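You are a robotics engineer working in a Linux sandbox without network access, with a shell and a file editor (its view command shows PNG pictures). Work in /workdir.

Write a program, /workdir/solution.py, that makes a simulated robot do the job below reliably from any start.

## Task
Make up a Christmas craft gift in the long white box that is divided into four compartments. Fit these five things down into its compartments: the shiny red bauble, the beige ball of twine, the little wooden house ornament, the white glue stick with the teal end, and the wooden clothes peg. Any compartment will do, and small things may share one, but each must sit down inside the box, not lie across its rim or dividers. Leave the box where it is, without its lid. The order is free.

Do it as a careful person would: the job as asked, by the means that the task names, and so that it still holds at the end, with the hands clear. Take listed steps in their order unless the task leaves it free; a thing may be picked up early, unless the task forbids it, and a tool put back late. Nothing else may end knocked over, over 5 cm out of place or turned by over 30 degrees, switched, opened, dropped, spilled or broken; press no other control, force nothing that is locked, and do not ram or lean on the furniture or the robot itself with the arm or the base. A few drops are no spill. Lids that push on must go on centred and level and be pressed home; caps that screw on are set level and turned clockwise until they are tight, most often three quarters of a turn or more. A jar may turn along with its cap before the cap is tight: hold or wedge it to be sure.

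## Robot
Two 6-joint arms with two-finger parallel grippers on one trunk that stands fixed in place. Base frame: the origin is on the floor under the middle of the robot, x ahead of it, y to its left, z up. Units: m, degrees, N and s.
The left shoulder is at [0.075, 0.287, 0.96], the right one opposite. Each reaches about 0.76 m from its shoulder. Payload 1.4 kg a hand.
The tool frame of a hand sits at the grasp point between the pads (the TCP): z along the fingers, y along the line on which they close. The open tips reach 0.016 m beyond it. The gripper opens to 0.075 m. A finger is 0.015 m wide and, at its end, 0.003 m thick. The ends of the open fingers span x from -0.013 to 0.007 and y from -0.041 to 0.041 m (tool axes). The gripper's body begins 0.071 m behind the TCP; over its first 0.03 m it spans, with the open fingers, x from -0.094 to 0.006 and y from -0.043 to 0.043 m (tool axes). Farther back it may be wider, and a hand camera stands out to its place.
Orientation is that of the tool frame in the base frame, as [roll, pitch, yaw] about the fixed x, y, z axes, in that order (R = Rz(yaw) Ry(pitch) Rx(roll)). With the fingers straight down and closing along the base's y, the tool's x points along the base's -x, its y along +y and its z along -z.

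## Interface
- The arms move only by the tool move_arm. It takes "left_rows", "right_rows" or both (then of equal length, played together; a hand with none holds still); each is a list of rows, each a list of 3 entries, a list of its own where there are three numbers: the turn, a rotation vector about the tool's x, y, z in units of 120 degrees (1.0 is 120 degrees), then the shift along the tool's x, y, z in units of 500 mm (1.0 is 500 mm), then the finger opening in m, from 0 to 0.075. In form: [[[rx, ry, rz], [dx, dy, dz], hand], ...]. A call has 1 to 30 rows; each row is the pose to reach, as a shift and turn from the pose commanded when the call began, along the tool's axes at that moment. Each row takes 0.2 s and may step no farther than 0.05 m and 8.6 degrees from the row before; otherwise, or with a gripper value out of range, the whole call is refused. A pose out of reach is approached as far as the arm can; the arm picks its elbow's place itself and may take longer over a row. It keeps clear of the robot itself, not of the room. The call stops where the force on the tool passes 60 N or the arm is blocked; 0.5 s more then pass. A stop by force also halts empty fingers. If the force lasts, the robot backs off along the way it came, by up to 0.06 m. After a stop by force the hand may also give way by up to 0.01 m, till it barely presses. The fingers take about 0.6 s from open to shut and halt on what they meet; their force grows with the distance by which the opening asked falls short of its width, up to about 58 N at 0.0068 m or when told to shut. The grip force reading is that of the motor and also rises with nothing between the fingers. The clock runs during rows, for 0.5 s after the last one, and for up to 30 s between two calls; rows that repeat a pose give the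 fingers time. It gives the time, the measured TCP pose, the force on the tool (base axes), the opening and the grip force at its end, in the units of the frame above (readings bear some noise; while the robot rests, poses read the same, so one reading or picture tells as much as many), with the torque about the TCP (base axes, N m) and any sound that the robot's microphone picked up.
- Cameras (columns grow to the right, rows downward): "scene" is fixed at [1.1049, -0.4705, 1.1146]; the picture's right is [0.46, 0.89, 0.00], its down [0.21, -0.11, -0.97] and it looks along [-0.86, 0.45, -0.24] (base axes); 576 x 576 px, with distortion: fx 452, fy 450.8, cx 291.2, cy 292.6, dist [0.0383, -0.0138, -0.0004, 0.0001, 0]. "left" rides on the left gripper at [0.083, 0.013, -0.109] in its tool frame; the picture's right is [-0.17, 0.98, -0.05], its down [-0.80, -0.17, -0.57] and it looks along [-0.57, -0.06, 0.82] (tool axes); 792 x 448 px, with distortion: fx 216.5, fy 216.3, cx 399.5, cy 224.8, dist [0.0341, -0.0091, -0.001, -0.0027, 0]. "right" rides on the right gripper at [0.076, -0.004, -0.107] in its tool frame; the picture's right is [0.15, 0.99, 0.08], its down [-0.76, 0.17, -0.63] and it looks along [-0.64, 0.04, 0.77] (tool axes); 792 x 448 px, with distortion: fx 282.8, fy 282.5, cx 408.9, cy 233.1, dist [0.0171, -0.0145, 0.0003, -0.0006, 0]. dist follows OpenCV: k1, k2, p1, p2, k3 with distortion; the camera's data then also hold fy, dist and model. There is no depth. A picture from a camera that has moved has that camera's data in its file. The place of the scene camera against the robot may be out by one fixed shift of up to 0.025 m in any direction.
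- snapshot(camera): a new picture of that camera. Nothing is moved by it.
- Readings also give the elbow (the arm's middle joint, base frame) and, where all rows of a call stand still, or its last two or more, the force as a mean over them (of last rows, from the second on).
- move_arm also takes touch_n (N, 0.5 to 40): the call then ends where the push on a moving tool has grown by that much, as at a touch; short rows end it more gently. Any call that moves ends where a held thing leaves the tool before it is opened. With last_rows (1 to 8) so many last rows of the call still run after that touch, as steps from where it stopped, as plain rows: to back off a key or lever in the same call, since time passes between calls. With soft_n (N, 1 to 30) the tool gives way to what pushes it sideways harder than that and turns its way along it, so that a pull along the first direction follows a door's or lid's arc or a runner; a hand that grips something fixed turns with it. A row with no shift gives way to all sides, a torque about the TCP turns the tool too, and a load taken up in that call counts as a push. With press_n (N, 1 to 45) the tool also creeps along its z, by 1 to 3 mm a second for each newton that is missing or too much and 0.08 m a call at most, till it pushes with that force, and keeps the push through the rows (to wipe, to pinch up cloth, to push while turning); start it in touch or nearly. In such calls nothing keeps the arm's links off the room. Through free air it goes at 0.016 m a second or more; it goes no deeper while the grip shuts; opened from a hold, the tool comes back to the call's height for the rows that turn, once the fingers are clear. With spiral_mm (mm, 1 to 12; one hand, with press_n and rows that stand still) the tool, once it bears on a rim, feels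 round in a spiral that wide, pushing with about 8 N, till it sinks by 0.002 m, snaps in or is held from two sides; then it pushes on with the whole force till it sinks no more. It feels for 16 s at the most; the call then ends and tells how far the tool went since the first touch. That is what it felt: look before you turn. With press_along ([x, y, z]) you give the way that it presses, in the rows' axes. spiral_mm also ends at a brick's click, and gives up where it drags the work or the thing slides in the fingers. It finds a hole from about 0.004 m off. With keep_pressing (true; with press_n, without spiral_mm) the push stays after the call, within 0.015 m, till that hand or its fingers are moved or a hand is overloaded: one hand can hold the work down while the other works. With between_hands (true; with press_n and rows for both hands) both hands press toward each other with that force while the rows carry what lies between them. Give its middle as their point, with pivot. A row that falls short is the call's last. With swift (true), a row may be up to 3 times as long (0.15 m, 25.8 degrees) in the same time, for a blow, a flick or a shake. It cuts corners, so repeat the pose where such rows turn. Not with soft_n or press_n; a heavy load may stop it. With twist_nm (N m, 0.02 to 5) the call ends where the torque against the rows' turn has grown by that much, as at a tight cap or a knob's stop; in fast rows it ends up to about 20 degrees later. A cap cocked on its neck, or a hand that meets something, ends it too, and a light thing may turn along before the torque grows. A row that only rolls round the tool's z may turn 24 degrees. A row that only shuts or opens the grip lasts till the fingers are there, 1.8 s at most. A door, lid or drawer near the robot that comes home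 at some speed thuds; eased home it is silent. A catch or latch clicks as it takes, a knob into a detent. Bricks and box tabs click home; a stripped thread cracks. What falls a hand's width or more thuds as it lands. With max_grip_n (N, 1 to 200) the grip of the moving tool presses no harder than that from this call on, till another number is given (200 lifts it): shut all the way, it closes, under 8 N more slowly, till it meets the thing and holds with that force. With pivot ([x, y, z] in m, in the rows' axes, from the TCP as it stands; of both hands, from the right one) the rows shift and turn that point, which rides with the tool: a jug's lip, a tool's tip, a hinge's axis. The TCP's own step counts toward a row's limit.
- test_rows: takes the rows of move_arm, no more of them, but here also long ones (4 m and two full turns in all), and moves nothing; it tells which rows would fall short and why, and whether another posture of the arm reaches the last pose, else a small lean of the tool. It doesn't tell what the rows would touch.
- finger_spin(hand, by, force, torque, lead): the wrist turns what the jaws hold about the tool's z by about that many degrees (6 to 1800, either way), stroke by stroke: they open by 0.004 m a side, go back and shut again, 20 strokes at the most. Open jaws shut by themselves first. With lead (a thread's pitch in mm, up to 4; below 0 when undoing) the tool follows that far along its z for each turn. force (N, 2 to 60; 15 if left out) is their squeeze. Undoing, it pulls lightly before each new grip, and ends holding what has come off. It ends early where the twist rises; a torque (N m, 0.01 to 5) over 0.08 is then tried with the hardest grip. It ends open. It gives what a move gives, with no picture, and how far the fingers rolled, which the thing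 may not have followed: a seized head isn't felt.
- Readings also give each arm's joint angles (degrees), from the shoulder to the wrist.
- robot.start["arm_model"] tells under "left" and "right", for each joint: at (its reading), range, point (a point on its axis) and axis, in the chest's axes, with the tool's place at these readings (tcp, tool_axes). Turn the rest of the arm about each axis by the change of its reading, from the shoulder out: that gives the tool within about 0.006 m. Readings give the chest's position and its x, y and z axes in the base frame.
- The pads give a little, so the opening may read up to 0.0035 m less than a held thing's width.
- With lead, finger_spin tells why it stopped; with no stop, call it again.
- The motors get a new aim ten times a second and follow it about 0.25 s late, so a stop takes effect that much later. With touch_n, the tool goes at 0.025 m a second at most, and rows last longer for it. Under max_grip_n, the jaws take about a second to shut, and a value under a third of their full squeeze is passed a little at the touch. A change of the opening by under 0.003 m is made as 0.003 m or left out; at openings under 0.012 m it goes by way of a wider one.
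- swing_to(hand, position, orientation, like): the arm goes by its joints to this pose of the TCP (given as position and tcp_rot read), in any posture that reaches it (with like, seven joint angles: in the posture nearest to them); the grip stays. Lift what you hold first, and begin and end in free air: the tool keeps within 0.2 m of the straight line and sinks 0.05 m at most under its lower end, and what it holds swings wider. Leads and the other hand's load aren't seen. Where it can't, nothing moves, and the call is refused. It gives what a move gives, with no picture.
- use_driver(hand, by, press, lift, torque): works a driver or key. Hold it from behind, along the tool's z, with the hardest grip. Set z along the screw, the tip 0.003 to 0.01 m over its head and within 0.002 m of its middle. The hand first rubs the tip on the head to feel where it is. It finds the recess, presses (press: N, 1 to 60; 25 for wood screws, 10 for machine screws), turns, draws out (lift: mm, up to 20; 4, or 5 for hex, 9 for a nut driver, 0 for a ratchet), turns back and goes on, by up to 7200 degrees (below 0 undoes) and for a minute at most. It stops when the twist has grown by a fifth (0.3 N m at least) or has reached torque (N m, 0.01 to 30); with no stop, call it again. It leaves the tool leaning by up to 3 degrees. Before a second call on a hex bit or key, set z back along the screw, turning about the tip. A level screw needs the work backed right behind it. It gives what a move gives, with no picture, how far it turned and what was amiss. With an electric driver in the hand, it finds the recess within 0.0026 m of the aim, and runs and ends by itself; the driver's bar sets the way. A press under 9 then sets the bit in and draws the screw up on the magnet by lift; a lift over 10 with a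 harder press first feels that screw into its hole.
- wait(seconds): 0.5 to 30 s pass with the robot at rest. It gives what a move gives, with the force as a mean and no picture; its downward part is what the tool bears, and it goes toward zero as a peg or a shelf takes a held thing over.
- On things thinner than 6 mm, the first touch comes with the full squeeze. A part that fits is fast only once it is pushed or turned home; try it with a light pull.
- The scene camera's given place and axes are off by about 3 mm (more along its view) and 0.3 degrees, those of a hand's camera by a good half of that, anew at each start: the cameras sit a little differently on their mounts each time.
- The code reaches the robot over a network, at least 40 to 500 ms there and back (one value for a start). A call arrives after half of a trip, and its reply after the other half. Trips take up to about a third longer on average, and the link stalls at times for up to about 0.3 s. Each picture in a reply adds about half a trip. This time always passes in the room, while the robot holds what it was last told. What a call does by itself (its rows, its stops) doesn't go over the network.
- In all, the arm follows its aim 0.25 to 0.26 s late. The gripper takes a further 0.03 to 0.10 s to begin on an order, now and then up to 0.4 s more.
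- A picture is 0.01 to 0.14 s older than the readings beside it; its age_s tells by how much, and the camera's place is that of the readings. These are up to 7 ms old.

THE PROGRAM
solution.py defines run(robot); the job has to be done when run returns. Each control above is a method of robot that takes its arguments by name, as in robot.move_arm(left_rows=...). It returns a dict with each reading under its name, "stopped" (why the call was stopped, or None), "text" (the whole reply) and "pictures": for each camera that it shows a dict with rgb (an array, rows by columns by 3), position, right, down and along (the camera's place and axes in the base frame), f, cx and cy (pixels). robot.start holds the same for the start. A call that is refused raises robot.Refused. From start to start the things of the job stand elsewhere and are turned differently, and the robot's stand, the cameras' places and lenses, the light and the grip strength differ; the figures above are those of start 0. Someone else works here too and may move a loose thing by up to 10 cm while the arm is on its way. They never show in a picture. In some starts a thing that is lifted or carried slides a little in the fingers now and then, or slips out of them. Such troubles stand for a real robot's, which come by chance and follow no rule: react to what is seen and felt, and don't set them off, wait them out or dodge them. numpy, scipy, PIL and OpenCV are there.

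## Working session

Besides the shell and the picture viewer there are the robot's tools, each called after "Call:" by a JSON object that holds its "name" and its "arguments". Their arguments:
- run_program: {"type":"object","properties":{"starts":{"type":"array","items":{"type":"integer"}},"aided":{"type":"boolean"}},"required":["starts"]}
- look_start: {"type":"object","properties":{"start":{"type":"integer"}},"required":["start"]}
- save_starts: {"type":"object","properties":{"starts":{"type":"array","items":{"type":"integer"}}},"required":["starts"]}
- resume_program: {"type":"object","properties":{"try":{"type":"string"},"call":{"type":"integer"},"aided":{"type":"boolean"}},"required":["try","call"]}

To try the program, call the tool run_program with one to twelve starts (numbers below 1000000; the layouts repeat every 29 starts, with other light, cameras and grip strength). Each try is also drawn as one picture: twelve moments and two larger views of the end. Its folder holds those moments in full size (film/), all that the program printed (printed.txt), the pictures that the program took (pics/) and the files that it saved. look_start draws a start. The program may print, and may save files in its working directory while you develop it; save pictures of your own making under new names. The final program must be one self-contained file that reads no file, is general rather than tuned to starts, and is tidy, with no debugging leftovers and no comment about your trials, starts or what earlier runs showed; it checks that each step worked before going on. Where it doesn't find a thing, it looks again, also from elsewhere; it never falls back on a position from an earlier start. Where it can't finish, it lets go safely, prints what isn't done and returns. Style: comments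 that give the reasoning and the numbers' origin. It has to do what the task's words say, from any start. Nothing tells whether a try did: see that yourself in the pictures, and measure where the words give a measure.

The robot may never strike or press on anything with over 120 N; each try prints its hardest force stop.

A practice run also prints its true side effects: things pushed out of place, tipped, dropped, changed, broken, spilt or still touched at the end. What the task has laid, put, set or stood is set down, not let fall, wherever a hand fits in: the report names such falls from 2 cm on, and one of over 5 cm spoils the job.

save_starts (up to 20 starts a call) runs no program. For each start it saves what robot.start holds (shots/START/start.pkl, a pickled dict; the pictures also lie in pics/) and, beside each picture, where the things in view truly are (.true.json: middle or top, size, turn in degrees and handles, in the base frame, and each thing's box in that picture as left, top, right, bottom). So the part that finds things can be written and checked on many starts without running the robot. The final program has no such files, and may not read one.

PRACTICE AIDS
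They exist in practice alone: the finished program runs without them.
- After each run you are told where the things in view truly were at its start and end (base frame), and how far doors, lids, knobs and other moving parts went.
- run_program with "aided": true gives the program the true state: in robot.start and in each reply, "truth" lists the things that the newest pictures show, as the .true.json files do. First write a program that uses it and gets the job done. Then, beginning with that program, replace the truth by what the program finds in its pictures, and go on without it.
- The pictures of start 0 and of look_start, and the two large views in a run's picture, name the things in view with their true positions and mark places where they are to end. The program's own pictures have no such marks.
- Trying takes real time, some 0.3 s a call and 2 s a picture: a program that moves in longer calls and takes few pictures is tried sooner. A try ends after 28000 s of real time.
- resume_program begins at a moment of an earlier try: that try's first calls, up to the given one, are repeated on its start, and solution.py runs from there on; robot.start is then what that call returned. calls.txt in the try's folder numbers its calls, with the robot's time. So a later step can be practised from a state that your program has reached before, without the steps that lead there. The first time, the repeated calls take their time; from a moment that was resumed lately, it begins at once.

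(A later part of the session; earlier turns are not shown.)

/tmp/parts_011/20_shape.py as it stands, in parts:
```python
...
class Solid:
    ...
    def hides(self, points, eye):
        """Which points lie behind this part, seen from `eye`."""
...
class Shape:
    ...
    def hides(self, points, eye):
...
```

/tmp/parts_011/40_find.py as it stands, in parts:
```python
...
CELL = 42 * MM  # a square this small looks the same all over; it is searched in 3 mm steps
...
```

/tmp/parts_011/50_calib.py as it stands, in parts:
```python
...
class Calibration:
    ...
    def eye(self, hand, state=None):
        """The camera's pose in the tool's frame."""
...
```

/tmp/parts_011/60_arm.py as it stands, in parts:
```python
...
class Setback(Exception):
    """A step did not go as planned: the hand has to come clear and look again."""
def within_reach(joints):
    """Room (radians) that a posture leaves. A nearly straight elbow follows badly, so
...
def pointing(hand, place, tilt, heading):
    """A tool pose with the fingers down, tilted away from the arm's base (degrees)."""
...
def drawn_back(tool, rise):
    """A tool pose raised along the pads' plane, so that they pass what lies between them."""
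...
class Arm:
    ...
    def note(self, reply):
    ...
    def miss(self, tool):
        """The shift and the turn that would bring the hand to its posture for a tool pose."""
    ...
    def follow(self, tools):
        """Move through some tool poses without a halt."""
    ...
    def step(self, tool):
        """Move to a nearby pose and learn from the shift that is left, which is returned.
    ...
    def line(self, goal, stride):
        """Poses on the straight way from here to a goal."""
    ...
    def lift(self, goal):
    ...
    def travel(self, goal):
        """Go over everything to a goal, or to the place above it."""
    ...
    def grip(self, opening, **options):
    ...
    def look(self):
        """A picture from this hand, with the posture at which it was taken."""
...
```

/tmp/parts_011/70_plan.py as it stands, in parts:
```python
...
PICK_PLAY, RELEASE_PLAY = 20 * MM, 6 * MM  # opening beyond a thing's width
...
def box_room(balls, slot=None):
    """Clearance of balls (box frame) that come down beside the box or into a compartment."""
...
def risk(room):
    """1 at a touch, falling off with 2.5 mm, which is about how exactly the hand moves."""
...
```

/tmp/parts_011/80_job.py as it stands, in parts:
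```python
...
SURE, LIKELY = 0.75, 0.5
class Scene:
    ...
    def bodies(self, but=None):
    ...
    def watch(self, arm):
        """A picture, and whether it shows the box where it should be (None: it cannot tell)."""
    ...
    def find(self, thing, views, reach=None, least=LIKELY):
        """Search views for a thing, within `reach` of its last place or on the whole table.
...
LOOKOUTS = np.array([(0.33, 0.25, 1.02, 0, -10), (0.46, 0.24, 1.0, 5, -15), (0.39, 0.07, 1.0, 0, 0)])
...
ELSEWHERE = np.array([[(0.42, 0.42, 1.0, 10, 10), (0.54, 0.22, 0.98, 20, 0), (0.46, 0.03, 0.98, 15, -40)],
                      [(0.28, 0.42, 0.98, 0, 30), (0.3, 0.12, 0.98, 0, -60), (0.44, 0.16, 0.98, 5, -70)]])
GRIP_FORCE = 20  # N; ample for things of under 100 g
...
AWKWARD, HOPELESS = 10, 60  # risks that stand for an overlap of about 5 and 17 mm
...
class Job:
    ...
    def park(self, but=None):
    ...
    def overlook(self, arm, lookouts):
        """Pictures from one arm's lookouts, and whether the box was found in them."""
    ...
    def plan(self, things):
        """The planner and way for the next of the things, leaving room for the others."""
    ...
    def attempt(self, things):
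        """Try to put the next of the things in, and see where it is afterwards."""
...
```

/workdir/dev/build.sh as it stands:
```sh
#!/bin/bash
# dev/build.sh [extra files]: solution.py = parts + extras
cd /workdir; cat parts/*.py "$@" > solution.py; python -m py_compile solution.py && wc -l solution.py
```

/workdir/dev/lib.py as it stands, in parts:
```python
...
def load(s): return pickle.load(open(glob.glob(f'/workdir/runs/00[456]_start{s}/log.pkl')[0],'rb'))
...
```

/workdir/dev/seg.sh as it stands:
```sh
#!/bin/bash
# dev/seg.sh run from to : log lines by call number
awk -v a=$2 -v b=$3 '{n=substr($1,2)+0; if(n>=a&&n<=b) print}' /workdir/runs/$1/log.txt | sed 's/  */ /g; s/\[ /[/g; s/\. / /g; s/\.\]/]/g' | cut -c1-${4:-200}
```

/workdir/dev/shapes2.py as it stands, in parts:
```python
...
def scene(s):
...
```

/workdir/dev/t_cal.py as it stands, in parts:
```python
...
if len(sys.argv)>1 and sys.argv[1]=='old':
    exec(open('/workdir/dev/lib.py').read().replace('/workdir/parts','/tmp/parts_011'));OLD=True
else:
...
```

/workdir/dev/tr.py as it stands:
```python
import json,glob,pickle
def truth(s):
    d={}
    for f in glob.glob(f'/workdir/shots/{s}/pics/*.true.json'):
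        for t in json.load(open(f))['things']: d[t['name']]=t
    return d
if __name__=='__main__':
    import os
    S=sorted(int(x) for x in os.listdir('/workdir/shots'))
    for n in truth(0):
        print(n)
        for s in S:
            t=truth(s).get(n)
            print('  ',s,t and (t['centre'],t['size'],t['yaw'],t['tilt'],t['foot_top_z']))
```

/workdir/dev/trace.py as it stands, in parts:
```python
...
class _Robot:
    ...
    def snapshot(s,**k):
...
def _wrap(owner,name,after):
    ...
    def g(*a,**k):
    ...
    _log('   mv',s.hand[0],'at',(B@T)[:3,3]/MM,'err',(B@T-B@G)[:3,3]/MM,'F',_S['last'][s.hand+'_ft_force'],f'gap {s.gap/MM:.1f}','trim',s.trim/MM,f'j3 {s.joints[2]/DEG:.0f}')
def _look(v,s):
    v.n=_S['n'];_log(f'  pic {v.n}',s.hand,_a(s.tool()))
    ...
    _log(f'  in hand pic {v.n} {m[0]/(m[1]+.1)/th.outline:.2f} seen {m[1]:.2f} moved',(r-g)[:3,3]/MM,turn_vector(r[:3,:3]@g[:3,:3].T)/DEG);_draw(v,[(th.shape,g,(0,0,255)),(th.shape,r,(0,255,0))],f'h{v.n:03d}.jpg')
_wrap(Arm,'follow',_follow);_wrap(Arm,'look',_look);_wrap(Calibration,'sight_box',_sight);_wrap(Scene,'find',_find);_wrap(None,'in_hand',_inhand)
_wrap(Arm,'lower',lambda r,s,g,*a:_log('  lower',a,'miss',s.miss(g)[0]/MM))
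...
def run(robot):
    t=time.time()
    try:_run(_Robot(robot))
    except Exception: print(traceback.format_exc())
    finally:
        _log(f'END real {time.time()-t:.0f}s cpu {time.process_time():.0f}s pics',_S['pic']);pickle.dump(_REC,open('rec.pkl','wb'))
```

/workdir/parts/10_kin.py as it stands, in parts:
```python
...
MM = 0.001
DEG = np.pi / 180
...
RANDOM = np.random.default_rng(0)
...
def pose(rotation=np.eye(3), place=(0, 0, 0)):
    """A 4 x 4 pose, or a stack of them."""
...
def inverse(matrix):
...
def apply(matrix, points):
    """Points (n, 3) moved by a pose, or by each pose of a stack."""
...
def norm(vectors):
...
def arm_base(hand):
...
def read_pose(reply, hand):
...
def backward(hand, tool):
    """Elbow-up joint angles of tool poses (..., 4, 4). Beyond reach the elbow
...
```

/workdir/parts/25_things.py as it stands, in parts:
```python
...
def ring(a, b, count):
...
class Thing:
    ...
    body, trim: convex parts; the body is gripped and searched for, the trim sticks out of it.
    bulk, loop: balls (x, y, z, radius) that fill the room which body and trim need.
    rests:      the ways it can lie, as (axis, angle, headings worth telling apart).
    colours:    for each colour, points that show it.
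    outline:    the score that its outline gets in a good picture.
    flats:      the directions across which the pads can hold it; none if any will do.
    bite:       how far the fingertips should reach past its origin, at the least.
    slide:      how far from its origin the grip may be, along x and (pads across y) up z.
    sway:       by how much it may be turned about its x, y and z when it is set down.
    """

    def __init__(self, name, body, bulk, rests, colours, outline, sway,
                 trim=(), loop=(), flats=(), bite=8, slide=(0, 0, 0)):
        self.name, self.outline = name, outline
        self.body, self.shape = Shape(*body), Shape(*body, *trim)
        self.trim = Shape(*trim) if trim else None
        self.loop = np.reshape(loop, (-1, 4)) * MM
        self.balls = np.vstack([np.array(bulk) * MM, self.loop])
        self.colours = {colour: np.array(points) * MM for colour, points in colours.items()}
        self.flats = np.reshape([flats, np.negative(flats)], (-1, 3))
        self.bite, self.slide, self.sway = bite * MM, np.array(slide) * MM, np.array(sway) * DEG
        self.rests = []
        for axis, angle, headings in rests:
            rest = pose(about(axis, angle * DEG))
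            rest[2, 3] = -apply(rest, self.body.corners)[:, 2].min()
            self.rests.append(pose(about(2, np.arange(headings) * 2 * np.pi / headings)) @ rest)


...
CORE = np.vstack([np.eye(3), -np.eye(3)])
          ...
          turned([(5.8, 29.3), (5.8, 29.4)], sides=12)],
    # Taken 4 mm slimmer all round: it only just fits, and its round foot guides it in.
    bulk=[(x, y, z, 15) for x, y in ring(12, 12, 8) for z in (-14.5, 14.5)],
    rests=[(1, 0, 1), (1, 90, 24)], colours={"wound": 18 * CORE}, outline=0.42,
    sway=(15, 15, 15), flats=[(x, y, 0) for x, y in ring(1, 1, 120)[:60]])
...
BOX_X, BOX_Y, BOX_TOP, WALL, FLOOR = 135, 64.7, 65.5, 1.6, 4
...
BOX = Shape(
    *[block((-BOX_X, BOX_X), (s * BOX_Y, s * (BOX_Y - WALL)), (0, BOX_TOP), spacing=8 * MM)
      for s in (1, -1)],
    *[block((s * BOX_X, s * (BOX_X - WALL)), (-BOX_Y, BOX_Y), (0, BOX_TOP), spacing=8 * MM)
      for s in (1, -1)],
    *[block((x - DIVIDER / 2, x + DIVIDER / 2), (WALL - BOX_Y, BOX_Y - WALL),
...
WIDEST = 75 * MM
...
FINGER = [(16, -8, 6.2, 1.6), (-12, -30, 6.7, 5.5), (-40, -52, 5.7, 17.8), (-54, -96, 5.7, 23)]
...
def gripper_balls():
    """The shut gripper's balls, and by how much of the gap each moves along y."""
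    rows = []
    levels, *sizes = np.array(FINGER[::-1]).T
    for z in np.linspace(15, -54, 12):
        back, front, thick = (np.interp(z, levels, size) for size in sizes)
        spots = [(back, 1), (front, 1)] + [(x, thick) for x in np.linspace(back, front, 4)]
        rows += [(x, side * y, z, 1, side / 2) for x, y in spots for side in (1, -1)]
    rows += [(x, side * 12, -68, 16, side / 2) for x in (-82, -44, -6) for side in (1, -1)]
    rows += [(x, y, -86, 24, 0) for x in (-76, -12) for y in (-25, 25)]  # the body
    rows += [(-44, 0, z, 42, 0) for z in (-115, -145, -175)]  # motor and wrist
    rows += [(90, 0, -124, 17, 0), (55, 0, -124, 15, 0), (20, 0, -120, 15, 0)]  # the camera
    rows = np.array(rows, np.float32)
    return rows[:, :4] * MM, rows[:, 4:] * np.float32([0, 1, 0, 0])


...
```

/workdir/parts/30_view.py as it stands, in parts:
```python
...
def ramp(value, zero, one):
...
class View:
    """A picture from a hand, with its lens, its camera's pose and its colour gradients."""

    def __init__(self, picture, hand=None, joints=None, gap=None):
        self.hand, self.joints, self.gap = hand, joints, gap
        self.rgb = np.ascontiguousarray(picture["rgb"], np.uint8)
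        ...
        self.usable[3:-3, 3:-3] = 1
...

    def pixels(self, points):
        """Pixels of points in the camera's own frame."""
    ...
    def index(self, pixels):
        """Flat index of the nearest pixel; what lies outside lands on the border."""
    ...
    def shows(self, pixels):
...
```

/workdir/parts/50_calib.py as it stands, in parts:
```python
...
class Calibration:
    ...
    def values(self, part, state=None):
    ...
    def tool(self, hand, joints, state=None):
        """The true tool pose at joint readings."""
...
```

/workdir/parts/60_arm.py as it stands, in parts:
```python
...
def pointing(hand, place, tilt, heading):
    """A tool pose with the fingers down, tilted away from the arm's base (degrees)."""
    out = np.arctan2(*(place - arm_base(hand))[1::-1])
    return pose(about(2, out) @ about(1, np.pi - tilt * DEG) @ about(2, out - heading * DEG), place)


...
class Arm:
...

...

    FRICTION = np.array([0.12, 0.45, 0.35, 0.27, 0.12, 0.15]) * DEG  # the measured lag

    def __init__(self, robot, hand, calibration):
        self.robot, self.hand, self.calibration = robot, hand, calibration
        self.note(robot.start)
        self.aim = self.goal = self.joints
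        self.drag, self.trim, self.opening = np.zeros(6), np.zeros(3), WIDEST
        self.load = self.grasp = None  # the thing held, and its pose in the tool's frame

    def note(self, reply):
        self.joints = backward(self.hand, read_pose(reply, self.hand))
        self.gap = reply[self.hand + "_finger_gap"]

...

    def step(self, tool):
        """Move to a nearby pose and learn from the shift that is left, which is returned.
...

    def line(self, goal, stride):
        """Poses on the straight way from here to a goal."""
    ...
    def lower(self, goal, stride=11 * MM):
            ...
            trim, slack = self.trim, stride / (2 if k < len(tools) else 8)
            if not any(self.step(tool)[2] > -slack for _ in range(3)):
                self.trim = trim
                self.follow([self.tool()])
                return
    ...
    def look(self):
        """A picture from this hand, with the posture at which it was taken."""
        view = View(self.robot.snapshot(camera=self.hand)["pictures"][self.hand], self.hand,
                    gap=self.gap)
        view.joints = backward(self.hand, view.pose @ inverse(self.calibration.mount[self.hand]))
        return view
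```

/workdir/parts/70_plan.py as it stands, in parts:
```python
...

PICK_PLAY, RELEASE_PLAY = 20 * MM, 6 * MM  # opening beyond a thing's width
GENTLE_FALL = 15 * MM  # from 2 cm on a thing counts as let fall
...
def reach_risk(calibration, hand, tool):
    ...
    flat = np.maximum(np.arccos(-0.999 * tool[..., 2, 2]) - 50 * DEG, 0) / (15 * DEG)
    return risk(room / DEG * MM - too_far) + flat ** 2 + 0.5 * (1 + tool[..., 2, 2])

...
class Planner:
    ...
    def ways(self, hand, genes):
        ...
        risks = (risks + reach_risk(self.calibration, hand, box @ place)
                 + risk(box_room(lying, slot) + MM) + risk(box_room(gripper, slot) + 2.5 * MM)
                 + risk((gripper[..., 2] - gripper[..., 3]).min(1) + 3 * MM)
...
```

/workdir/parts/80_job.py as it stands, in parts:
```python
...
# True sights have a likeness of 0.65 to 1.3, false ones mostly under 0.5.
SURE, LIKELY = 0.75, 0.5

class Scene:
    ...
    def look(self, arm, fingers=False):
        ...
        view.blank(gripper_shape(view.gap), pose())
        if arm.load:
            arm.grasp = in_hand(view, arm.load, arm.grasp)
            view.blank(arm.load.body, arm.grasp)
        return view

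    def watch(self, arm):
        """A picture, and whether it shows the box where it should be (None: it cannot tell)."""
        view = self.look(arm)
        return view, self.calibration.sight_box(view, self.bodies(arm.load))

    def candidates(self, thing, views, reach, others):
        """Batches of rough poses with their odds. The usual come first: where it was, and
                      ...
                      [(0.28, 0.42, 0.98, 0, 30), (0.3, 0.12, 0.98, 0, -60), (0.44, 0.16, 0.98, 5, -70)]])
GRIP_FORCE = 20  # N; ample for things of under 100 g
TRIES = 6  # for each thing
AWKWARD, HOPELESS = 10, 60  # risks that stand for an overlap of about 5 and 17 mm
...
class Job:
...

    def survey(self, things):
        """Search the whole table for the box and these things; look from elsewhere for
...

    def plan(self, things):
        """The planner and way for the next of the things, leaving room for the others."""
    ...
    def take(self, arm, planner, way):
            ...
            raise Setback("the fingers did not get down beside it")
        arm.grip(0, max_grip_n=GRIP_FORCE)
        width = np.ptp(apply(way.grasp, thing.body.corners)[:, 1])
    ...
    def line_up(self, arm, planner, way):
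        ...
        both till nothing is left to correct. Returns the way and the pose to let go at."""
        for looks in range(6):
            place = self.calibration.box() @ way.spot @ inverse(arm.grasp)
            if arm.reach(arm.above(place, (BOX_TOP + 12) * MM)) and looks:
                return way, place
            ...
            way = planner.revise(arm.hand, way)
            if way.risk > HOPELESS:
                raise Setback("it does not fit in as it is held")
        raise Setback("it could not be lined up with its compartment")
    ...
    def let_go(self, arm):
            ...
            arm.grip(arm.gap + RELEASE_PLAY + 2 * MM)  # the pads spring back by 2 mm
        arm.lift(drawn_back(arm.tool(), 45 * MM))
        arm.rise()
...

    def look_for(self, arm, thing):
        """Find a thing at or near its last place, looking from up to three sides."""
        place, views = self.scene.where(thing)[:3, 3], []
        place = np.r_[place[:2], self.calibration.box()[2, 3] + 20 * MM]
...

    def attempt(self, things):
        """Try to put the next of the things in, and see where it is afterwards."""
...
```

View /tmp/m.png

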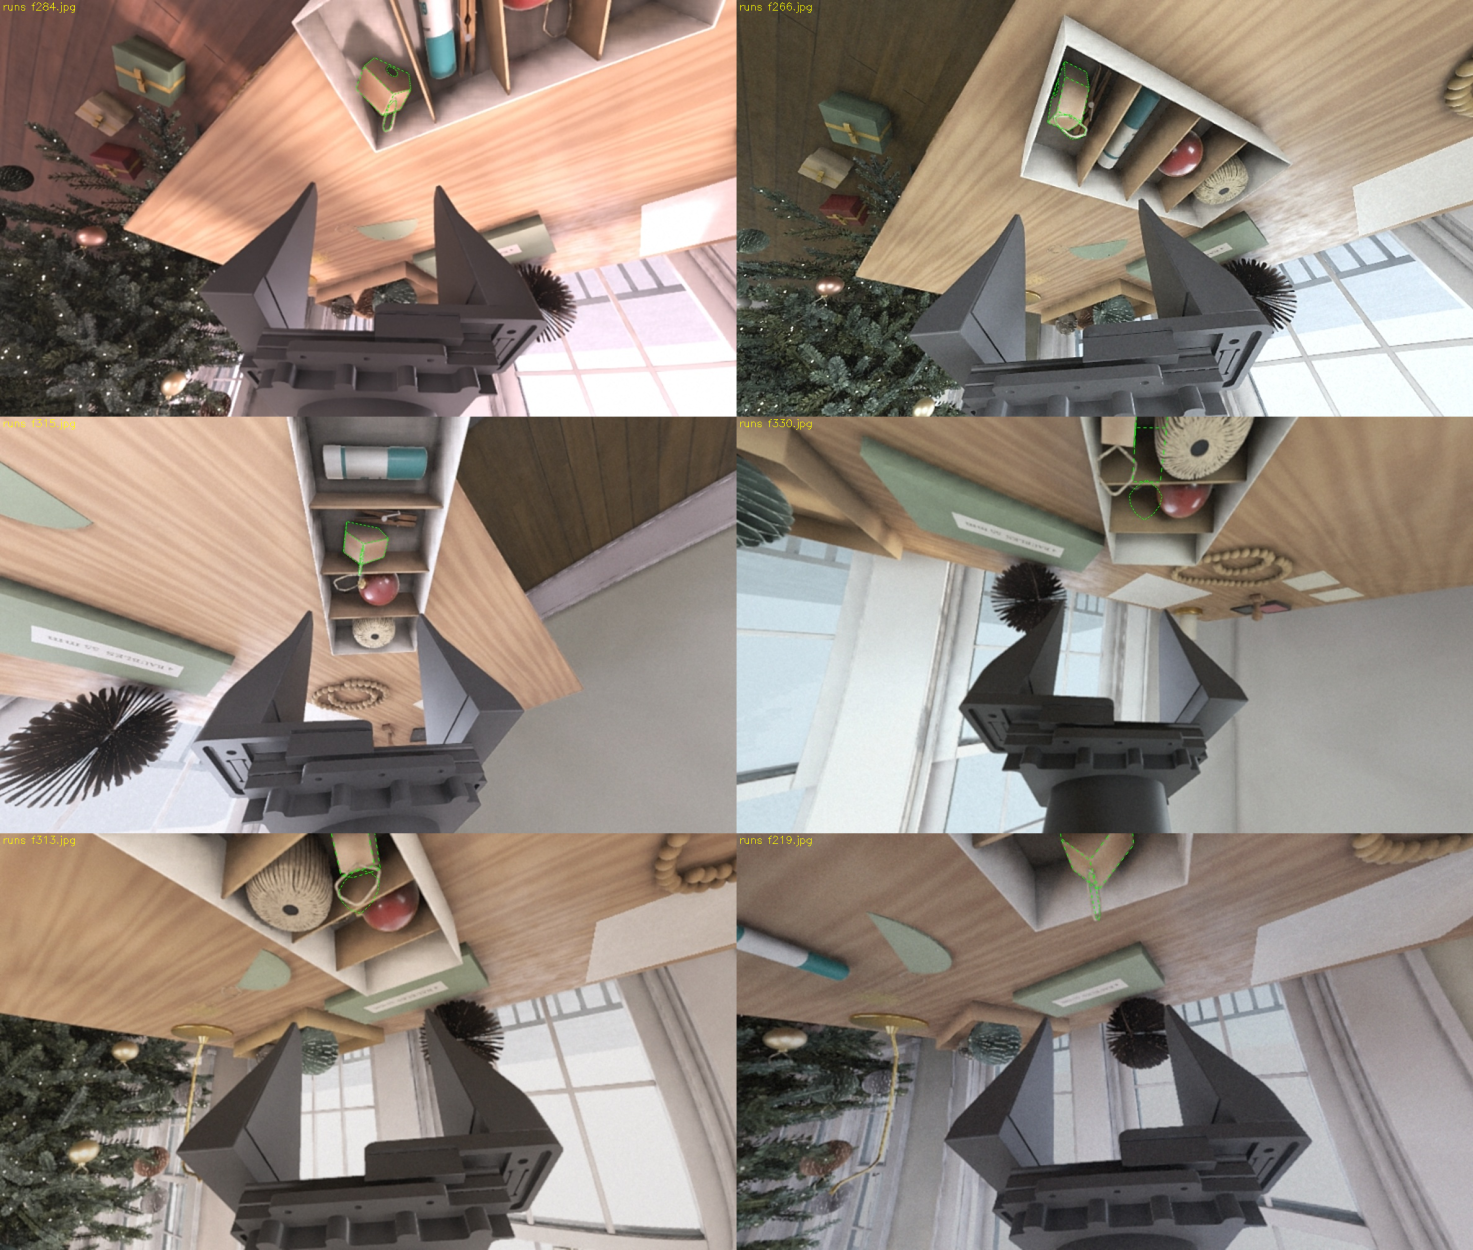

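```bash
cd /workdir && grep "ODD\|PRINT" runs/011_start{1,2,3,4,6,7}/log.txt | cut -c9-200; echo; dev/seg.sh 011_start4 165 180 170 | grep -v ' mv \|PLAN\|  pic' ; echo; dev/seg.sh 011_start4 217 232 170 | grep -v ' mv \|PLAN\|  pic'
```

```text
_start1/log.txt:[285 491s] PRINT All five things sit in the box's compartments.
_start2/log.txt:[178 364s] PRINT The ball of twine: it is not where it was.
_start2/log.txt:[267 488s] PRINT All five things sit in the box's compartments.
_start3/log.txt:[220 438s] PRINT Not done: the glue stick is not in the box.
_start4/log.txt:[118 303s] ODD {'heard': 'thud'}
_start4/log.txt:[172 441s] PRINT The red bauble: it is not where it was.
_start4/log.txt:[224 540s] PRINT The ball of twine: it is not where it was.
_start4/log.txt:[316 690s] PRINT All five things sit in the box's compartments.
_start6/log.txt:[71 159s] ODD {'stopped': 'stopped in row 7 (right hand): the held thing left the tool; the commanded pose is now the measured one', 'stopped in row 7 (right hand)': 'the held 
_start6/log.txt:[71 159s] PRINT The glue stick: it slipped out of the fingers.
_start6/log.txt:[331 533s] PRINT All five things sit in the box's compartments.
_start7/log.txt:[210 350s] PRINT The ball of twine: it did not go down into its compartment.
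_start7/log.txt:[314 490s] PRINT All five things sit in the box's compartments.

[165 408s] pic 165 right tilt 5 cant -4 lean 3
[165 408s] box in pic 165 True 0.46 seen 0.94 [456.4 -5.9 761.8] 38.8
[165 408s] box in pic 163 True 0.52 seen 0.70 [456.3 -5.9 761.8] 38.8
[165 408s] box in pic 161 True 0.51 seen 0.52 [456.3 -5.9 761.9] 38.8
[165 408s] find glue stick [158, 156, 154, 165, 163, 161] () -> 0.25 [-101.3 0.6 22.6] rpy[2 3 89] 6s
[167 431s] pic 167 right tilt 27 cant 23 lean -13
[167 431s] box in pic 167 True 0.53 seen 0.88 [456.3 -6 761.8] 38.8
[167 431s] find red bauble [167] (0.02,) -> 0.91 [-212.3 -190.9 21.6] rpy[0 5 -134] 1s
[167 431s] find red bauble [167] (0.02,) -> 0.91 [-211.9 -190.6 21.2] rpy[0 5 -134] 1s
[167 431s] revise 2s R2 risk 0.7 pick tilt 19 cant -4 lean -18 sk[0 -0] grasp [-5.1 0 2.4] place tilt 19 cant -8 lean 17 spot [34.7 8.4 37 ] rpy[30 25 -111] room 4 3
[171 441s] lower (0.022,) miss [-0.4 -0.7 -0.6]
[172 441s] pic 172 right tilt 19 cant -4 lean -18
[172 441s] box in pic 172 True 0.49 seen 0.35 [456.2 -6.1 762.3] 38.8
[172 441s] find red bauble [172] (0.02,) -> 0.45 [-211.7 -190.6 21.2] rpy[0 5 -134] 0s
[172 441s] PRINT The red bauble: it is not where it was.
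[176 448s] pic 176 right tilt 1 cant -0 lean -1
[176 448s] box in pic 176 True 0.42 seen 1.00 [456.3 -6.1 762.1] 38.8
[176 448s] find red bauble [176] (0.042, 0.75) -> 0.93 [-211.7 -193.6 21.9] rpy[0 -10 -134] 1s
[178 463s] pic 178 right tilt 19 cant -11 lean -16
[178 463s] box in pic 178 True 0.43 seen 0.60 [456.1 -6.1 762.2] 38.8
[178 463s] find red bauble [178] (0.02,) -> 0.79 [-214.3 -191.9 19.8] rpy[0 -10 -134] 1s
[178 463s] find red bauble [178] (0.02,) -> 0.79 [-214.3 -191.9 19.8] rpy[0 -10 -134] 1s
[178 463s] revise 0s R2 risk 0.9 pick tilt 30 cant -3 lean -29 sk[1 0] grasp [-4.1 0 5.6] place tilt 19 cant -6 lean 18 spot [36.5 10.2 34 ] rpy[36 21 -115] room 2 3

[217 518s] pic 217 right tilt 21 cant -0 lean 21
[217 518s] box in pic 217 True 0.48 seen 0.49 [457.1 -5.8 761.9] 39.0
[217 518s] find red bauble [217] (0.042, 0.75) -> 0.77 [33.1 6.6 32.2] rpy[60 20 -89] 1s
[220 535s] pic 220 left tilt 19 cant 0 lean 19
[220 535s] box in pic 220 True 0.48 seen 0.72 [456.8 -5.7 762 ] 39.2
[220 535s] find ball of twine [220] (0.02,) -> 0.87 [191.5 164.9 30.2] rpy[-0 -0 -40] 0s
[220 535s] find ball of twine [220] (0.02,) -> 0.87 [191.7 164.7 30 ] rpy[-0 -0 -40] 0s
[220 535s] revise 0s L3 risk 0.2 pick tilt 19 cant -0 lean 19 sk[0 0] grasp [-5.6 0 0.8] place tilt 19 cant -1 lean 19 spot [100.8 -0.2 33.7] rpy[-1 0 14] room 6 7
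[223 540s] lower (0.022,) miss [-0 0.4 0.3]
[224 540s] pic 224 left tilt 19 cant -0 lean 19
[224 540s] box in pic 224 True 0.50 seen 0.46 [456.7 -5.7 762 ] 39.3
[224 540s] find ball of twine [224] (0.02,) -> 0.13 [191.9 164.6 30 ] rpy[-0 -0 -40] 0s
[224 540s] PRINT The ball of twine: it is not where it was.
[227 544s] pic 227 left tilt 5 cant -0 lean 5
[227 544s] box in pic 227 True 0.47 seen 0.62 [456.2 -5.5 762 ] 39.3
[227 544s] find ball of twine [227] (0.042, 0.75) -> 0.26 [192.3 163.9 30 ] rpy[-0 -0 -40] 0s
[229 548s] pic 229 left tilt 2 cant 1 lean 1
[229 548s] box in pic 229 True 0.52 seen 0.66 [455.8 -5.6 761.9] 39.3
[229 548s] find ball of twine [229] (0.042, 0.75) -> 0.25 [192.6 163.9 30 ] rpy[-0 -0 -40] 0s
[231 553s] pic 231 left tilt 2 cant -1 lean 1
[231 553s] box in pic 231 None 0.05 seen 0.12 [455.8 -5.6 761.9] 39.3
[231 553s] find ball of twine [231] (0.042, 0.75) -> 0.22 [192.6 163.9 30 ] rpy[-0 -0 -40] 0s
[231 553s] find ball of twine [227, 229, 231] (0.168,) -> 1.18 [200.3 253.6 31.4] rpy[0 0 -39] 1s
```

```bash
cd /workdir && dev/seg.sh 011_start4 104 124 190 | grep -v 'PLAN\|  pic'; echo; dev/seg.sh 011_start7 150 212 190 | grep -v 'PLAN\|  pic\| mv '; python dev/mont.py /tmp/m.png 2 0.62 runs/011_start4/f172.jpg $(ls runs/011_start4/h1[01]*.jpg | tail -1) $(ls runs/011_start7/h1[6-9]*.jpg | sed -n '1p;$p')
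```

```text
[104 283s] mv r at [-103 -3.4 96.9] err [-1.3 -1 1 ] F [-4.4, -4.5, -1.1] gap 24.2 trim [0.4 -0.2 3.5] j3 87
[104 283s] lower (0.022,) miss [0.3 1.6 -1 ]
[105 284s] mv r at [-101.9 -3.6 97.1] err [-0.1 -1.2 1.2] F [-0.1, -0.6, -0.6] gap 24.2 trim [0.5 0.5 2.8] j3 87
[106 285s] mv r at [-100.4 -3.1 96.9] err [1.4 -0.6 1.1] F [0.7, -0.2, 0.3] gap 24.2 trim [0.2 0.9 2 ] j3 87
[107 286s] mv r at [-100.7 -2.4 95.6] err [1 0 -0.2] F [2.2, 2.0, 0.9] gap 24.2 trim [-0.3 0.8 1.3] j3 87
[108 287s] mv r at [-101.9 -2 88 ] err [-1 0.4 2.2] F [-3.5, -3.4, 1.9] gap 24.2 trim [-0.6 0.5 1.4] j3 88
[109 288s] mv r at [-101.2 -2.6 76.6] err [-0.2 -0.2 0.7] F [0.2, 0.5, 2.7] gap 24.2 trim [-0.2 0.6 -0.1] j3 89
[110 289s] mv r at [-101.1 -1.9 64.9] err [0 0.5 -1.1] F [0.3, 0.0, 1.4] gap 24.2 trim [-0.2 0.7 -0.6] j3 90
[111 290s] mv r at [-100.7 -2.2 56.8] err [0.6 0.3 0.6] F [-0.4, 0.2, 1.2] gap 24.2 trim [-0.1 0.6 0.2] j3 91
[112 291s] mv r at [-101.4 -1.8 46.1] err [0.1 0.6 -0.2] F [1.2, -0.4, 1.2] gap 24.2 trim [-0.2 0.3 -0.3] j3 92
[113 292s] mv r at [-101.5 -2 36.7] err [0.1 0.4 0.3] F [0.7, -0.2, 2.0] gap 24.2 trim [-0.1 0.1 -0.1] j3 93
[114 293s] mv r at [-100.9 -1.9 26.7] err [0.8 0.6 0.2] F [0.8, 0.2, 1.7] gap 24.2 trim [-0 -0 -0.3] j3 93
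[114 293s] lower () miss [-0.3 -1 -0.2]
[115 295s] grip 32.2 gap 30.4 0.0 at [-101.2 -2.2 26.9]
[116 297s] mv r at [-103.1 -2.4 65.4] err [-4.1 -0.1 -6.5] F [0.3, 0.5, -2.8] gap 30.4 trim [-0.1 -0.4 -0.4] j3 89
[117 299s] mv r at [-105.6 -2.6 126.4] err [-2.5 -0.2 -5.8] F [0.3, 0.5, -3.2] gap 32.0 trim [-0.1 -0.4 -0.4] j3 82
[118 303s] ODD {'heard': 'thud'}
[118 303s] mv r at [-101.3 1.2 181.3] err [-0 0.7 1.3] F [0.5, 0.0, -0.3] gap 74.5 trim [-0.1 -0.4 -0.4] j3 58
[119 303s] pic 119 right tilt 1 cant 0 lean 0
[119 303s] box in pic 119 True 0.44 seen 0.95 [458.3 -6.6 762 ] 38.6
[119 303s] find glue stick [119] (0.042, 0.75) -> 0.08 [-101.3 0.6 22.6] rpy[2 3 89] 0s
[120 307s] mv r at [-91.6 3.6 177.4] err [0.3 0.9 -2.5] F [3.0, 2.5, 0.2] gap 74.5 trim [-0.1 -0.4 -0.4] j3 65
[121 307s] pic 121 right tilt 1 cant -0 lean -0
[121 307s] box in pic 121 True 0.48 seen 0.89 [458.1 -7.3 762 ] 38.6
[121 307s] find glue stick [121] (0.042, 0.75) -> 0.45 [-101.3 0.6 22.6] rpy[2 3 89] 1s
[122 312s] mv r at [-89 3.2 179.6] err [2.4 0.1 -0.3] F [2.6, 2.0, 2.3] gap 74.5 trim [-0.1 -0.4 -0.4] j3 64
[123 312s] pic 123 right tilt 1 cant -0 lean 0
[123 312s] box in pic 123 True 0.47 seen 0.89 [457 -6.4 761.9] 38.7
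[123 312s] find glue stick [123] (0.042, 0.75) -> 0.07 [-101.3 0.6 22.6] rpy[2 3 89] 0s
[123 312s] find glue stick [119, 121, 123] (0.168,) -> 0.17 [-101.3 0.6 22.6] rpy[2 3 89] 1s
[124 318s] mv r at [-456.9 -240.4 256.8] err [0.6 0 -1.3] F [4.9, -3.7, 3.3] gap 74.5 trim [-0.1 -0.4 -0.4] j3 90

[151 284s] lower () miss [-0.1 -0.2 0.6]
[152 286s] grip 0.0 gap 61.4 16.4 at [-106.8 261.7 29.1]
[153 286s] pic 153 left tilt 30 cant 0 lean 30
[153 286s] in hand pic 153 0.65 seen 0.62 moved [2.6 1.1 -5.1] [0.4 -1.4 1.5]
[157 294s] lower (0.022,) miss [5.1 -2.5 9.4]
[161 297s] pic 161 left tilt 34 cant -11 lean 33
[161 297s] in hand pic 161 0.78 seen 0.63 moved [-1.4 -0.7 1.3] [0.5 -1.5 0.3]
[161 297s] box in pic 161 True 0.46 seen 0.49 [607 -32.8 766.8] -2.9
[161 297s] revise 1s L1 risk 0.6 pick tilt 27 cant -0 lean 27 sk[-0 -28] grasp [-3.6 0.4 -0.4] place tilt 34 cant -10 lean 33 spot [-33.5 -21.2 35.6] rpy[-8 8 65] room 5 2
[162 299s] lower (0.022,) miss [3.7 -2.1 13.4]
[172 308s] lower () miss [-0.9 1.8 -31.6]
[175 312s] lower (0.022,) miss [-1.4 -0.4 0.6]
[178 314s] pic 178 left tilt 36 cant -10 lean 34
[178 314s] in hand pic 178 1.19 seen 0.64 moved [-1.3 -0.3 1.8] [-3.2 -26.2 1.1]
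[178 314s] box in pic 178 True 0.47 seen 0.49 [613.7 -33.7 766.9] -2.7
[178 314s] revise 1s L1 risk 14.5 pick tilt 4 cant -3 lean 1 sk[-26 -0] grasp [-4.9 0 1.4] place tilt 23 cant -16 lean -17 spot [-33.5 -22.2 60.3] rpy[14 16 167] room 3 -6
[182 323s] lower (0.022,) miss [0.4 -1.6 -0.3]
[186 325s] pic 186 left tilt 25 cant -18 lean -18
[186 325s] in hand pic 186 1.11 seen 0.64 moved [0.2 -0.1 -0.1] [0.6 -0 -0.4]
[186 325s] box in pic 186 True 0.50 seen 0.62 [613.8 -33.2 766.4] -2.6
[186 325s] revise 1s L1 risk 14.1 pick tilt 3 cant -3 lean 1 sk[-29 -0] grasp [-4.7 -0 1.2] place tilt 22 cant -15 lean -16 spot [-31.8 -21.6 61.4] rpy[14 16 169] room 1 -5
[187 328s] lower (0.022,) miss [-0.5 0.2 1.4]
[195 335s] lower () miss [-0.2 -0.3 -12.7]
[197 338s] lower (0.022,) miss [0.2 -2.5 2.8]
[199 339s] pic 199 left tilt 25 cant -18 lean -17
[199 339s] in hand pic 199 1.13 seen 0.64 moved [-0.1 0.1 0.1] [0 0.1 0.2]
[199 339s] box in pic 199 True 0.48 seen 0.63 [612.6 -33.9 766.5] -2.7
[199 339s] revise 0s L1 risk 14.4 pick tilt 3 cant -3 lean 1 sk[-29 -0] grasp [-4.8 0.1 1.3] place tilt 22 cant -15 lean -16 spot [-31.8 -21.6 61.4] rpy[14 16 169] room 1 -5
[200 340s] lower (0.022,) miss [-1.9 -0.5 1.7]
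[209 348s] lower () miss [0.2 1.5 -12.2]
[210 350s] PRINT The ball of twine: it did not go down into its compartment.
```

View /tmp/m.png

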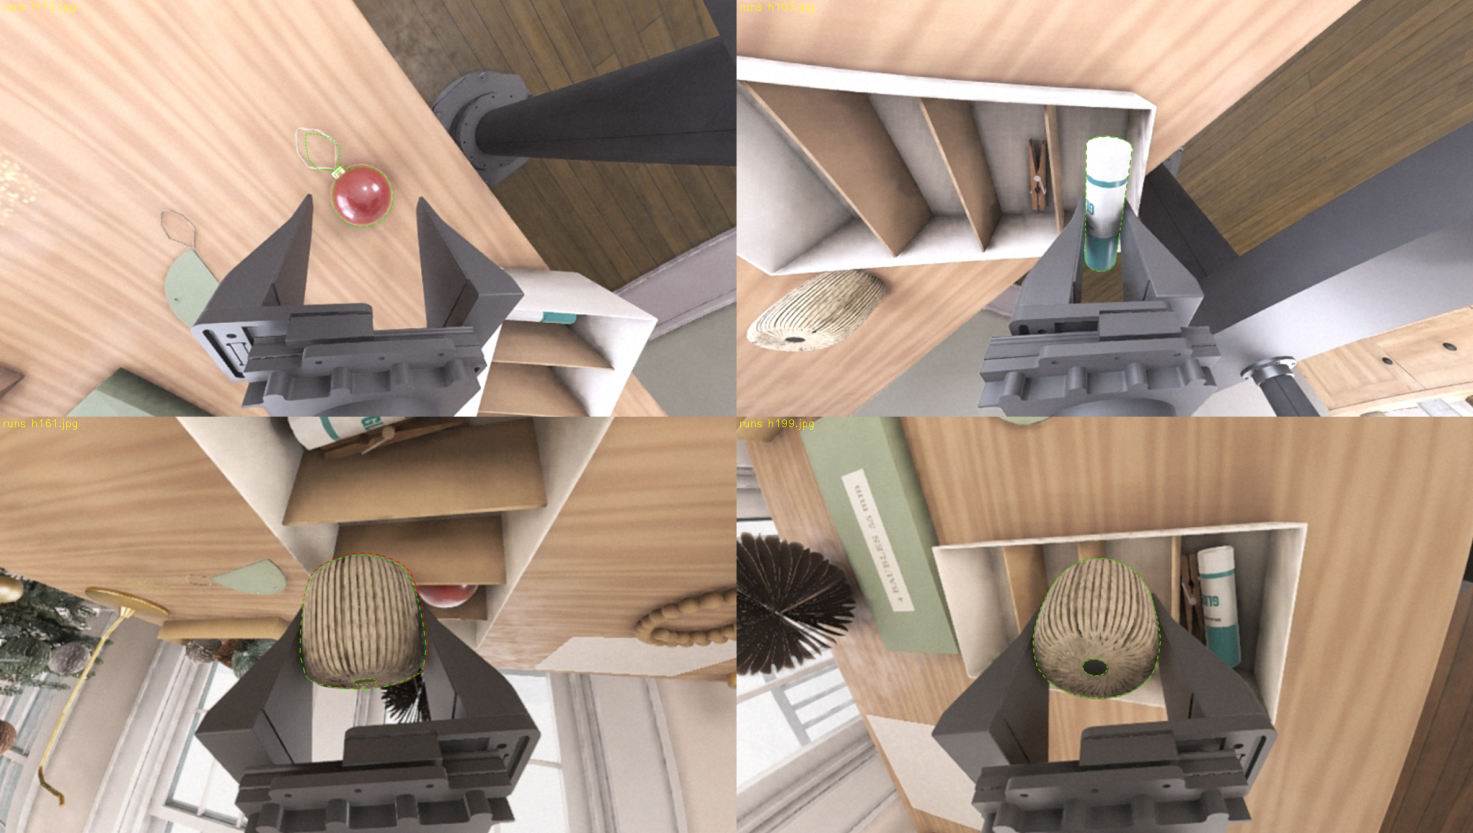

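```bash
cd /workdir && cat > dev/ed.py <<'E'
def ed(f,*pairs):
    import glob
    p=glob.glob(f'/workdir/parts/{f}*')[0] if f[0].isdigit() else f'/workdir/{f}';s=open(p).read()
    for x in pairs:
        assert s.count(x[0])==1,(f,x[0],s.count(x[0]))
        if len(x)==2: s=s.replace(*x)
        else: a=s.index(x[0]);b=s.index(x[1],a);s=s[:a]+x[2]+s[b:]
    open(p,'w').write(s)
E
python - <<'E'
import sys;sys.path.insert(0,'/workdir/dev')
from ed import ed
ed('25',
('''    sway:       by how much it may be turned about its x, y and z when it is set down.
''','''    sway:       by how much it may be turned about its x, y and z when it is set down.
    force:      of the grip, in N; 20 is ample for things of under 100 g.
'''),
('bite=8, slide=(0, 0, 0)):\n        self.name, self.outline = name, outline','bite=8, slide=(0, 0, 0), force=20):\n        self.name, self.outline, self.force = name, outline, force'),
('    # Taken 4 mm slimmer','    rests=[(1, 0, 1), (1, 90, 24)]','''    bulk=[(x, y, z, 12) for x, y in ring(18.5, 18.5, 12) for z in (-17.5, 17.5)],
    force=35,  # it only just fits, and a brush with a divider must not turn it in the pads
'''),
('''    levels, *sizes = np.array(FINGER[::-1]).T
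''','        spots =','''    levels, backs, fronts, thicks = np.array(FINGER[::-1]).T
    for z in np.linspace(15, -54, 12):
        back, front = np.interp(z, levels, backs), np.interp(z, levels, fronts)
        thick = np.interp(z, levels[[0, -1]], thicks[[0, -1]])  # its back meets a wall as if straight
'''))
ed('60',
('''    out = np.arctan2(*(place - arm_base(hand))[1::-1])
''','''    out = np.arctan2(*(place - arm_base(hand)).T[1::-1])
'''),
('''    FRICTION = np.array([0.12, 0.45, 0.35, 0.27, 0.12, 0.15]) * DEG  # the measured lag
''','''    FRICTION = np.array([0.22, 0.45, 0.35, 0.27, 0.12, 0.15]) * DEG  # the measured lag
    PLAY = np.array([0.1, 0, 0, 0, 0, 0]) * DEG  # the part of it that only pictures show
'''),
('''        self.note(robot.start)
''','        self.load = self.grasp','''        self.drag, self.trim, self.opening = np.zeros(6), np.zeros(3), WIDEST
        self.note(robot.start)
        self.aim = self.goal = self.joints
        self.view = None  # the latest picture
'''),
('read_pose(reply, self.hand))\n','read_pose(reply, self.hand)) - self.PLAY * self.drag\n'),
('    def step(','    def line(','''    def step(self, tool, gains=(0.4, 0.4, 0.6)):
        """Move to a nearby pose and learn from the shift that is left, which is returned.
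        The soft joints press with 0.45 N a mm, so the trim's limit keeps any push light."""
        self.follow([tool])
        left = self.miss(tool)[0]
        self.trim = np.clip(self.trim + left * gains, -8 * MM, 8 * MM)
        return left

'''),
('''                self.step(tool)
        if norm(self.miss(tool)[0]) > 10 * MM:
''','''                self.step(tool, (0.4, 0.4, 0))  # in height, friction would only make it hunt
        if norm(self.miss(tool)[0] * (1, 1, 0.5)) > 10 * MM:
'''),
('''        view = View(self.robot.snapshot''','        return view','''        picture = self.robot.snapshot(camera=self.hand)["pictures"][self.hand]
        view = self.view = View(picture, self.hand, self.gap)
        read = view.pose @ inverse(self.calibration.mount[self.hand])
        view.joints = backward(self.hand, read) - self.PLAY * self.drag
'''))
ed('30',('''hand=None, joints=None, gap=None):
        self.hand, self.joints, self.gap = hand, joints, gap''','''hand=None, gap=None):
        self.hand, self.gap, self.joints = hand, gap, None'''))
ed('70',('20 * MM, 6 * MM  # opening','20 * MM, 8 * MM  # opening'),
('risk(box_room(gripper, slot) + 2.5 * MM)','risk(box_room(gripper, slot) + 2 * MM)'),
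('''    return risk(room / DEG * MM - too_far) + flat ** 2 + 0.5 * (1 + tool[..., 2, 2])''',
'''    # With the elbow under 45 degrees, the hand's height scatters by 5 mm and more.
    shaky = 0.3 * ramp(joints[..., 2], 50 * DEG, 25 * DEG)
    return risk(room / DEG * MM - too_far) + flat ** 2 + shaky + 0.5 * (1 + tool[..., 2, 2])'''))
ed('80',
('SURE, LIKELY = 0.75, 0.5','SURE, LIKELY, FAINT = 0.75, 0.5, 0.3'),
('GRIP_FORCE = 20  # N; ample for things of under 100 g\n',''),
('max_grip_n=GRIP_FORCE','max_grip_n=thing.force'),
('    def survey(','    def plan(','''    def vantage(self, arm, thing, views):
        """The tool pose from which the camera sees most of a thing, and not as in `views`."""
        where, box = self.scene.where(thing), self.calibration.box()
        *offsets, tilt, heading = RANDOM.uniform(
            (-0.15, -0.15, 0.14, -15, -90), (0.15, 0.15, 0.22, 35, 90), (1500, 5)).T
        places = np.clip(np.transpose(offsets) + (*where[:2, 3], box[2, 3]), *FREE_AIR)
        tools = pointing(arm.hand, places, tilt, heading)
        joints = self.calibration.joints(arm.hand, tools)
        cameras = tools @ self.calibration.eye(arm.hand)
        eyes, points = cameras[:, None, :3, 3], apply(where, RANDOM.choice(thing.body.corners, 12))
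        hidden = np.any([shape.hides(apply(inverse(at), points), apply(inverse(at), eyes))
                         for shape, at in [(BOX, box)] + self.scene.bodies(thing)], 0)
        framed = arm.view.shows(arm.view.pixels(apply(inverse(cameras), where[:3, 3] + 0.05 * CORE)))
        faults = (hidden.mean(1) + 2 * (~framed).mean(1) + 2 * norm(eyes[:, 0] - where[:3, 3])
                  + sum(ramp(norm(eyes[:, 0] - view.pose[:3, 3]), 0.08, 0) for view in views)
                  + 0.1 * norm(joints - arm.joints) + 5 * (within_reach(joints) < 2 * DEG))
        return tools[faults.argmin()]

    def look_for(self, arm, thing):
        """Find a thing at or near its last place, looking from up to three sides."""
        self.park(but=arm)
        arm.opening, views = WIDEST, []
        for _ in range(3):
            arm.travel(self.vantage(arm, thing, views))
            views.append(self.scene.watch(arm)[0])
            # Someone may have moved it by 10 cm, or it has rolled.
            if any(self.scene.find(thing, views[-1:], reach, SURE) > SURE
                   for reach in (CELL, 3 * CELL)):
                return True
        return self.scene.find(thing, views, 4 * CELL) > LIKELY

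    def make_out(self, thing, views):
        """Find a thing in views of the whole table; a doubtful find gets a closer look."""
        known = dict(self.scene.places)
        score = self.scene.find(thing, views, least=FAINT)
        if FAINT < score <= SURE:
            nearer = self.arms[1 if self.scene.where(thing)[1, 3] > 0 else -1]
            if not self.look_for(nearer, thing):
                self.scene.places = known
                return False
        return score > FAINT

    def survey(self, things):
        """Search the whole table for the box and these things, if need be from elsewhere."""
        box_seen = False
        for lookouts in LOOKOUTS, *ELSEWHERE:
            views, found = zip(*[self.overlook(arm, lookouts) for arm in self.arms.values()])
            if any(found):
                box_seen = True
                things = [thing for thing in things if not self.make_out(thing, sum(views, []))]
                if not things:
                    return
        if not box_seen:
            raise Setback("the box is not to be seen")

'''),
('''        for looks in range(6):
''','''        limit = way.risk + AWKWARD
        for looks in range(6):
'''),
('(BOX_TOP + 12) * MM','(BOX_TOP + 16) * MM'),
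('''            if way.risk > HOPELESS:
                raise Setback("it does not fit''','''            if way.risk > limit:
                raise Setback("it does not fit'''),
('''        if arm.load:
            arm.load = None
''','        arm.lift(drawn_back(arm.tool(), 45','''        if arm.load:
            arm.load, held = None, arm.gap
            for _ in range(4):
                arm.grip(held + RELEASE_PLAY)
                # Fingers that have opened against two walls would lift the box with them,
                # so they shut again by the least step that the gripper makes.
                arm.grip(arm.gap - 3.3 * MM)
                if arm.gap > held + 3 * MM:  # the pads spring back by 2 mm
                    break
                arm.lift(drawn_back(arm.tool(), 6 * MM))
'''),
('''    def look_for(self, arm, thing):
        """Find a thing at or near its last place, looking from up to three sides."""
        place, views''','    def attempt(',''),
('TRIES = 6','''FREE_AIR = (0.28, -0.48, 0), (0.6, 0.48, 2)  # between the trunk and the table's decorations
TRIES = 6'''))
ed('dev/trace.py',
("def _look(v,s):","def _send(r,s,aims,**k): _AIMS.append((_S['n'],s.hand,np.array(aims),s.aim,s.goal,s.drag,s.joints,s.trim,s.load and s.load.name))\n_AIMS=[]\ndef _look(v,s):"),
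("_wrap(Arm,'follow',_follow);","_wrap(Arm,'send',_send);_wrap(Arm,'follow',_follow);"),
("pickle.dump(_REC,","pickle.dump(_AIMS,open('aims.pkl','wb'));pickle.dump(_REC,"))
E
dev/build.sh dev/trace.py && (python dev/t_plan.py 0 1 2 3 4 5 6 7 11 12 | cut -c1-220)
```

```text
1785 solution.py
 1   6.0 | peg  6.1  3.2  2.4  2.4 R2  2.4 | sti  7.0  2.7  1.4  1.3 R3  1.3 | bau  1.1  1.0  1.1  1.2 L1  1.0 | twi  0.4  0.4  0.4  0.4 L0  0.4 | hou  0.5  0.5  0.5  0.5 L2  0.5 11+1s
 0   4.1 | peg  1.1  0.7  0.5  0.6 R3  0.6 | sti  3.7  1.3  1.0  1.3 R2  1.0 | bau  1.5  1.4  1.2  1.2 L0  1.5 | twi  0.5  0.4  0.4  0.4 L1  0.4 | hou  0.2  0.2  0.2  0.2 L3  0.4 13+1s
 2   7.2 | peg  6.0  1.5  0.8  0.9 R3  1.2 | sti  8.9  1.8  1.0  1.0 R3  1.8 | bau  3.0  1.5  1.6  1.7 R1  1.5 | twi  1.1  0.9  0.6  0.4 R0  1.1 | hou  2.3  1.0  0.6  0.6 L2  0.6 13+0s
 3   5.8 | peg  1.4  0.5  0.5  0.6 L3  0.6 | sti 13.5  4.3  2.0  1.9 R2  2.0 | bau  4.2  1.8  1.5  1.7 L1  1.8 | twi  0.6  0.4  0.4  0.4 L0  0.6 | hou  0.3  0.2  0.2  0.2 L3  0.2 11+1s
 4   7.4 | peg  0.6  0.6  0.6  1.2 R1  0.6 | sti  0.9  0.8  0.9  2.5 R0  0.9 | bau  1.2  1.2  1.2  1.5 R2  1.2 | twi  0.4  0.4  0.5  0.5 L3  0.5 | hou  3.7  3.3  3.4  3.5 R1  3.6 14+1s
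 5   4.6 | peg  0.5  0.5  0.6  0.7 R3  0.7 | sti  1.0  0.9  0.9  1.4 R1  0.9 | bau  1.1  1.0  0.9  1.0 R2  0.9 | twi  0.4  0.4  0.5  0.6 L0  0.4 | hou  0.2  0.2  0.5  0.7 R3  1.5 14+1s
 7  19.2 | peg 20.4  6.6  1.1  0.7 R3  0.9 | sti 48.0  6.0  1.7  1.5 R3  2.7 | bau 13.3  2.1  1.4  1.3 R1  2.1 | twi 99.0  4.3  0.9  0.5 L2  0.9 | hou 10.1  2.0  1.3  1.2 L0 10.1 11+1s
 6  14.1 | peg  0.8  1.8  3.7 11.0 R0  0.8 | sti  1.9  4.6 17.4 71.8 R0  4.4 | bau  1.3  1.5  5.2  8.8 R1  1.5 | twi  1.1  0.9  3.9  8.7 R2  3.9 | hou  1.0  0.9  1.3  2.4 L3  2.4 13+1s
11   8.5 | peg  1.6  1.0  1.0  0.9 L3  0.9 | sti  2.7  1.9  1.8  2.2 R1  1.9 | bau  1.8  1.4  1.6  1.6 R3  2.4 | twi  1.9  1.7  0.7  0.4 R0  1.9 | hou 20.6  4.1  0.4  0.2 L2  0.4 12+1s
12   6.4 | peg  0.6  0.6  0.7  3.5 R1  0.6 | sti  1.0  1.1  1.2 14.4 R0  1.0 | bau  1.5  1.4  1.4  2.0 R2  1.4 | twi  0.7  0.7  0.7  1.0 R3  1.0 | hou  1.1  1.1  2.1  7.7 L1  1.3 13+1s
```

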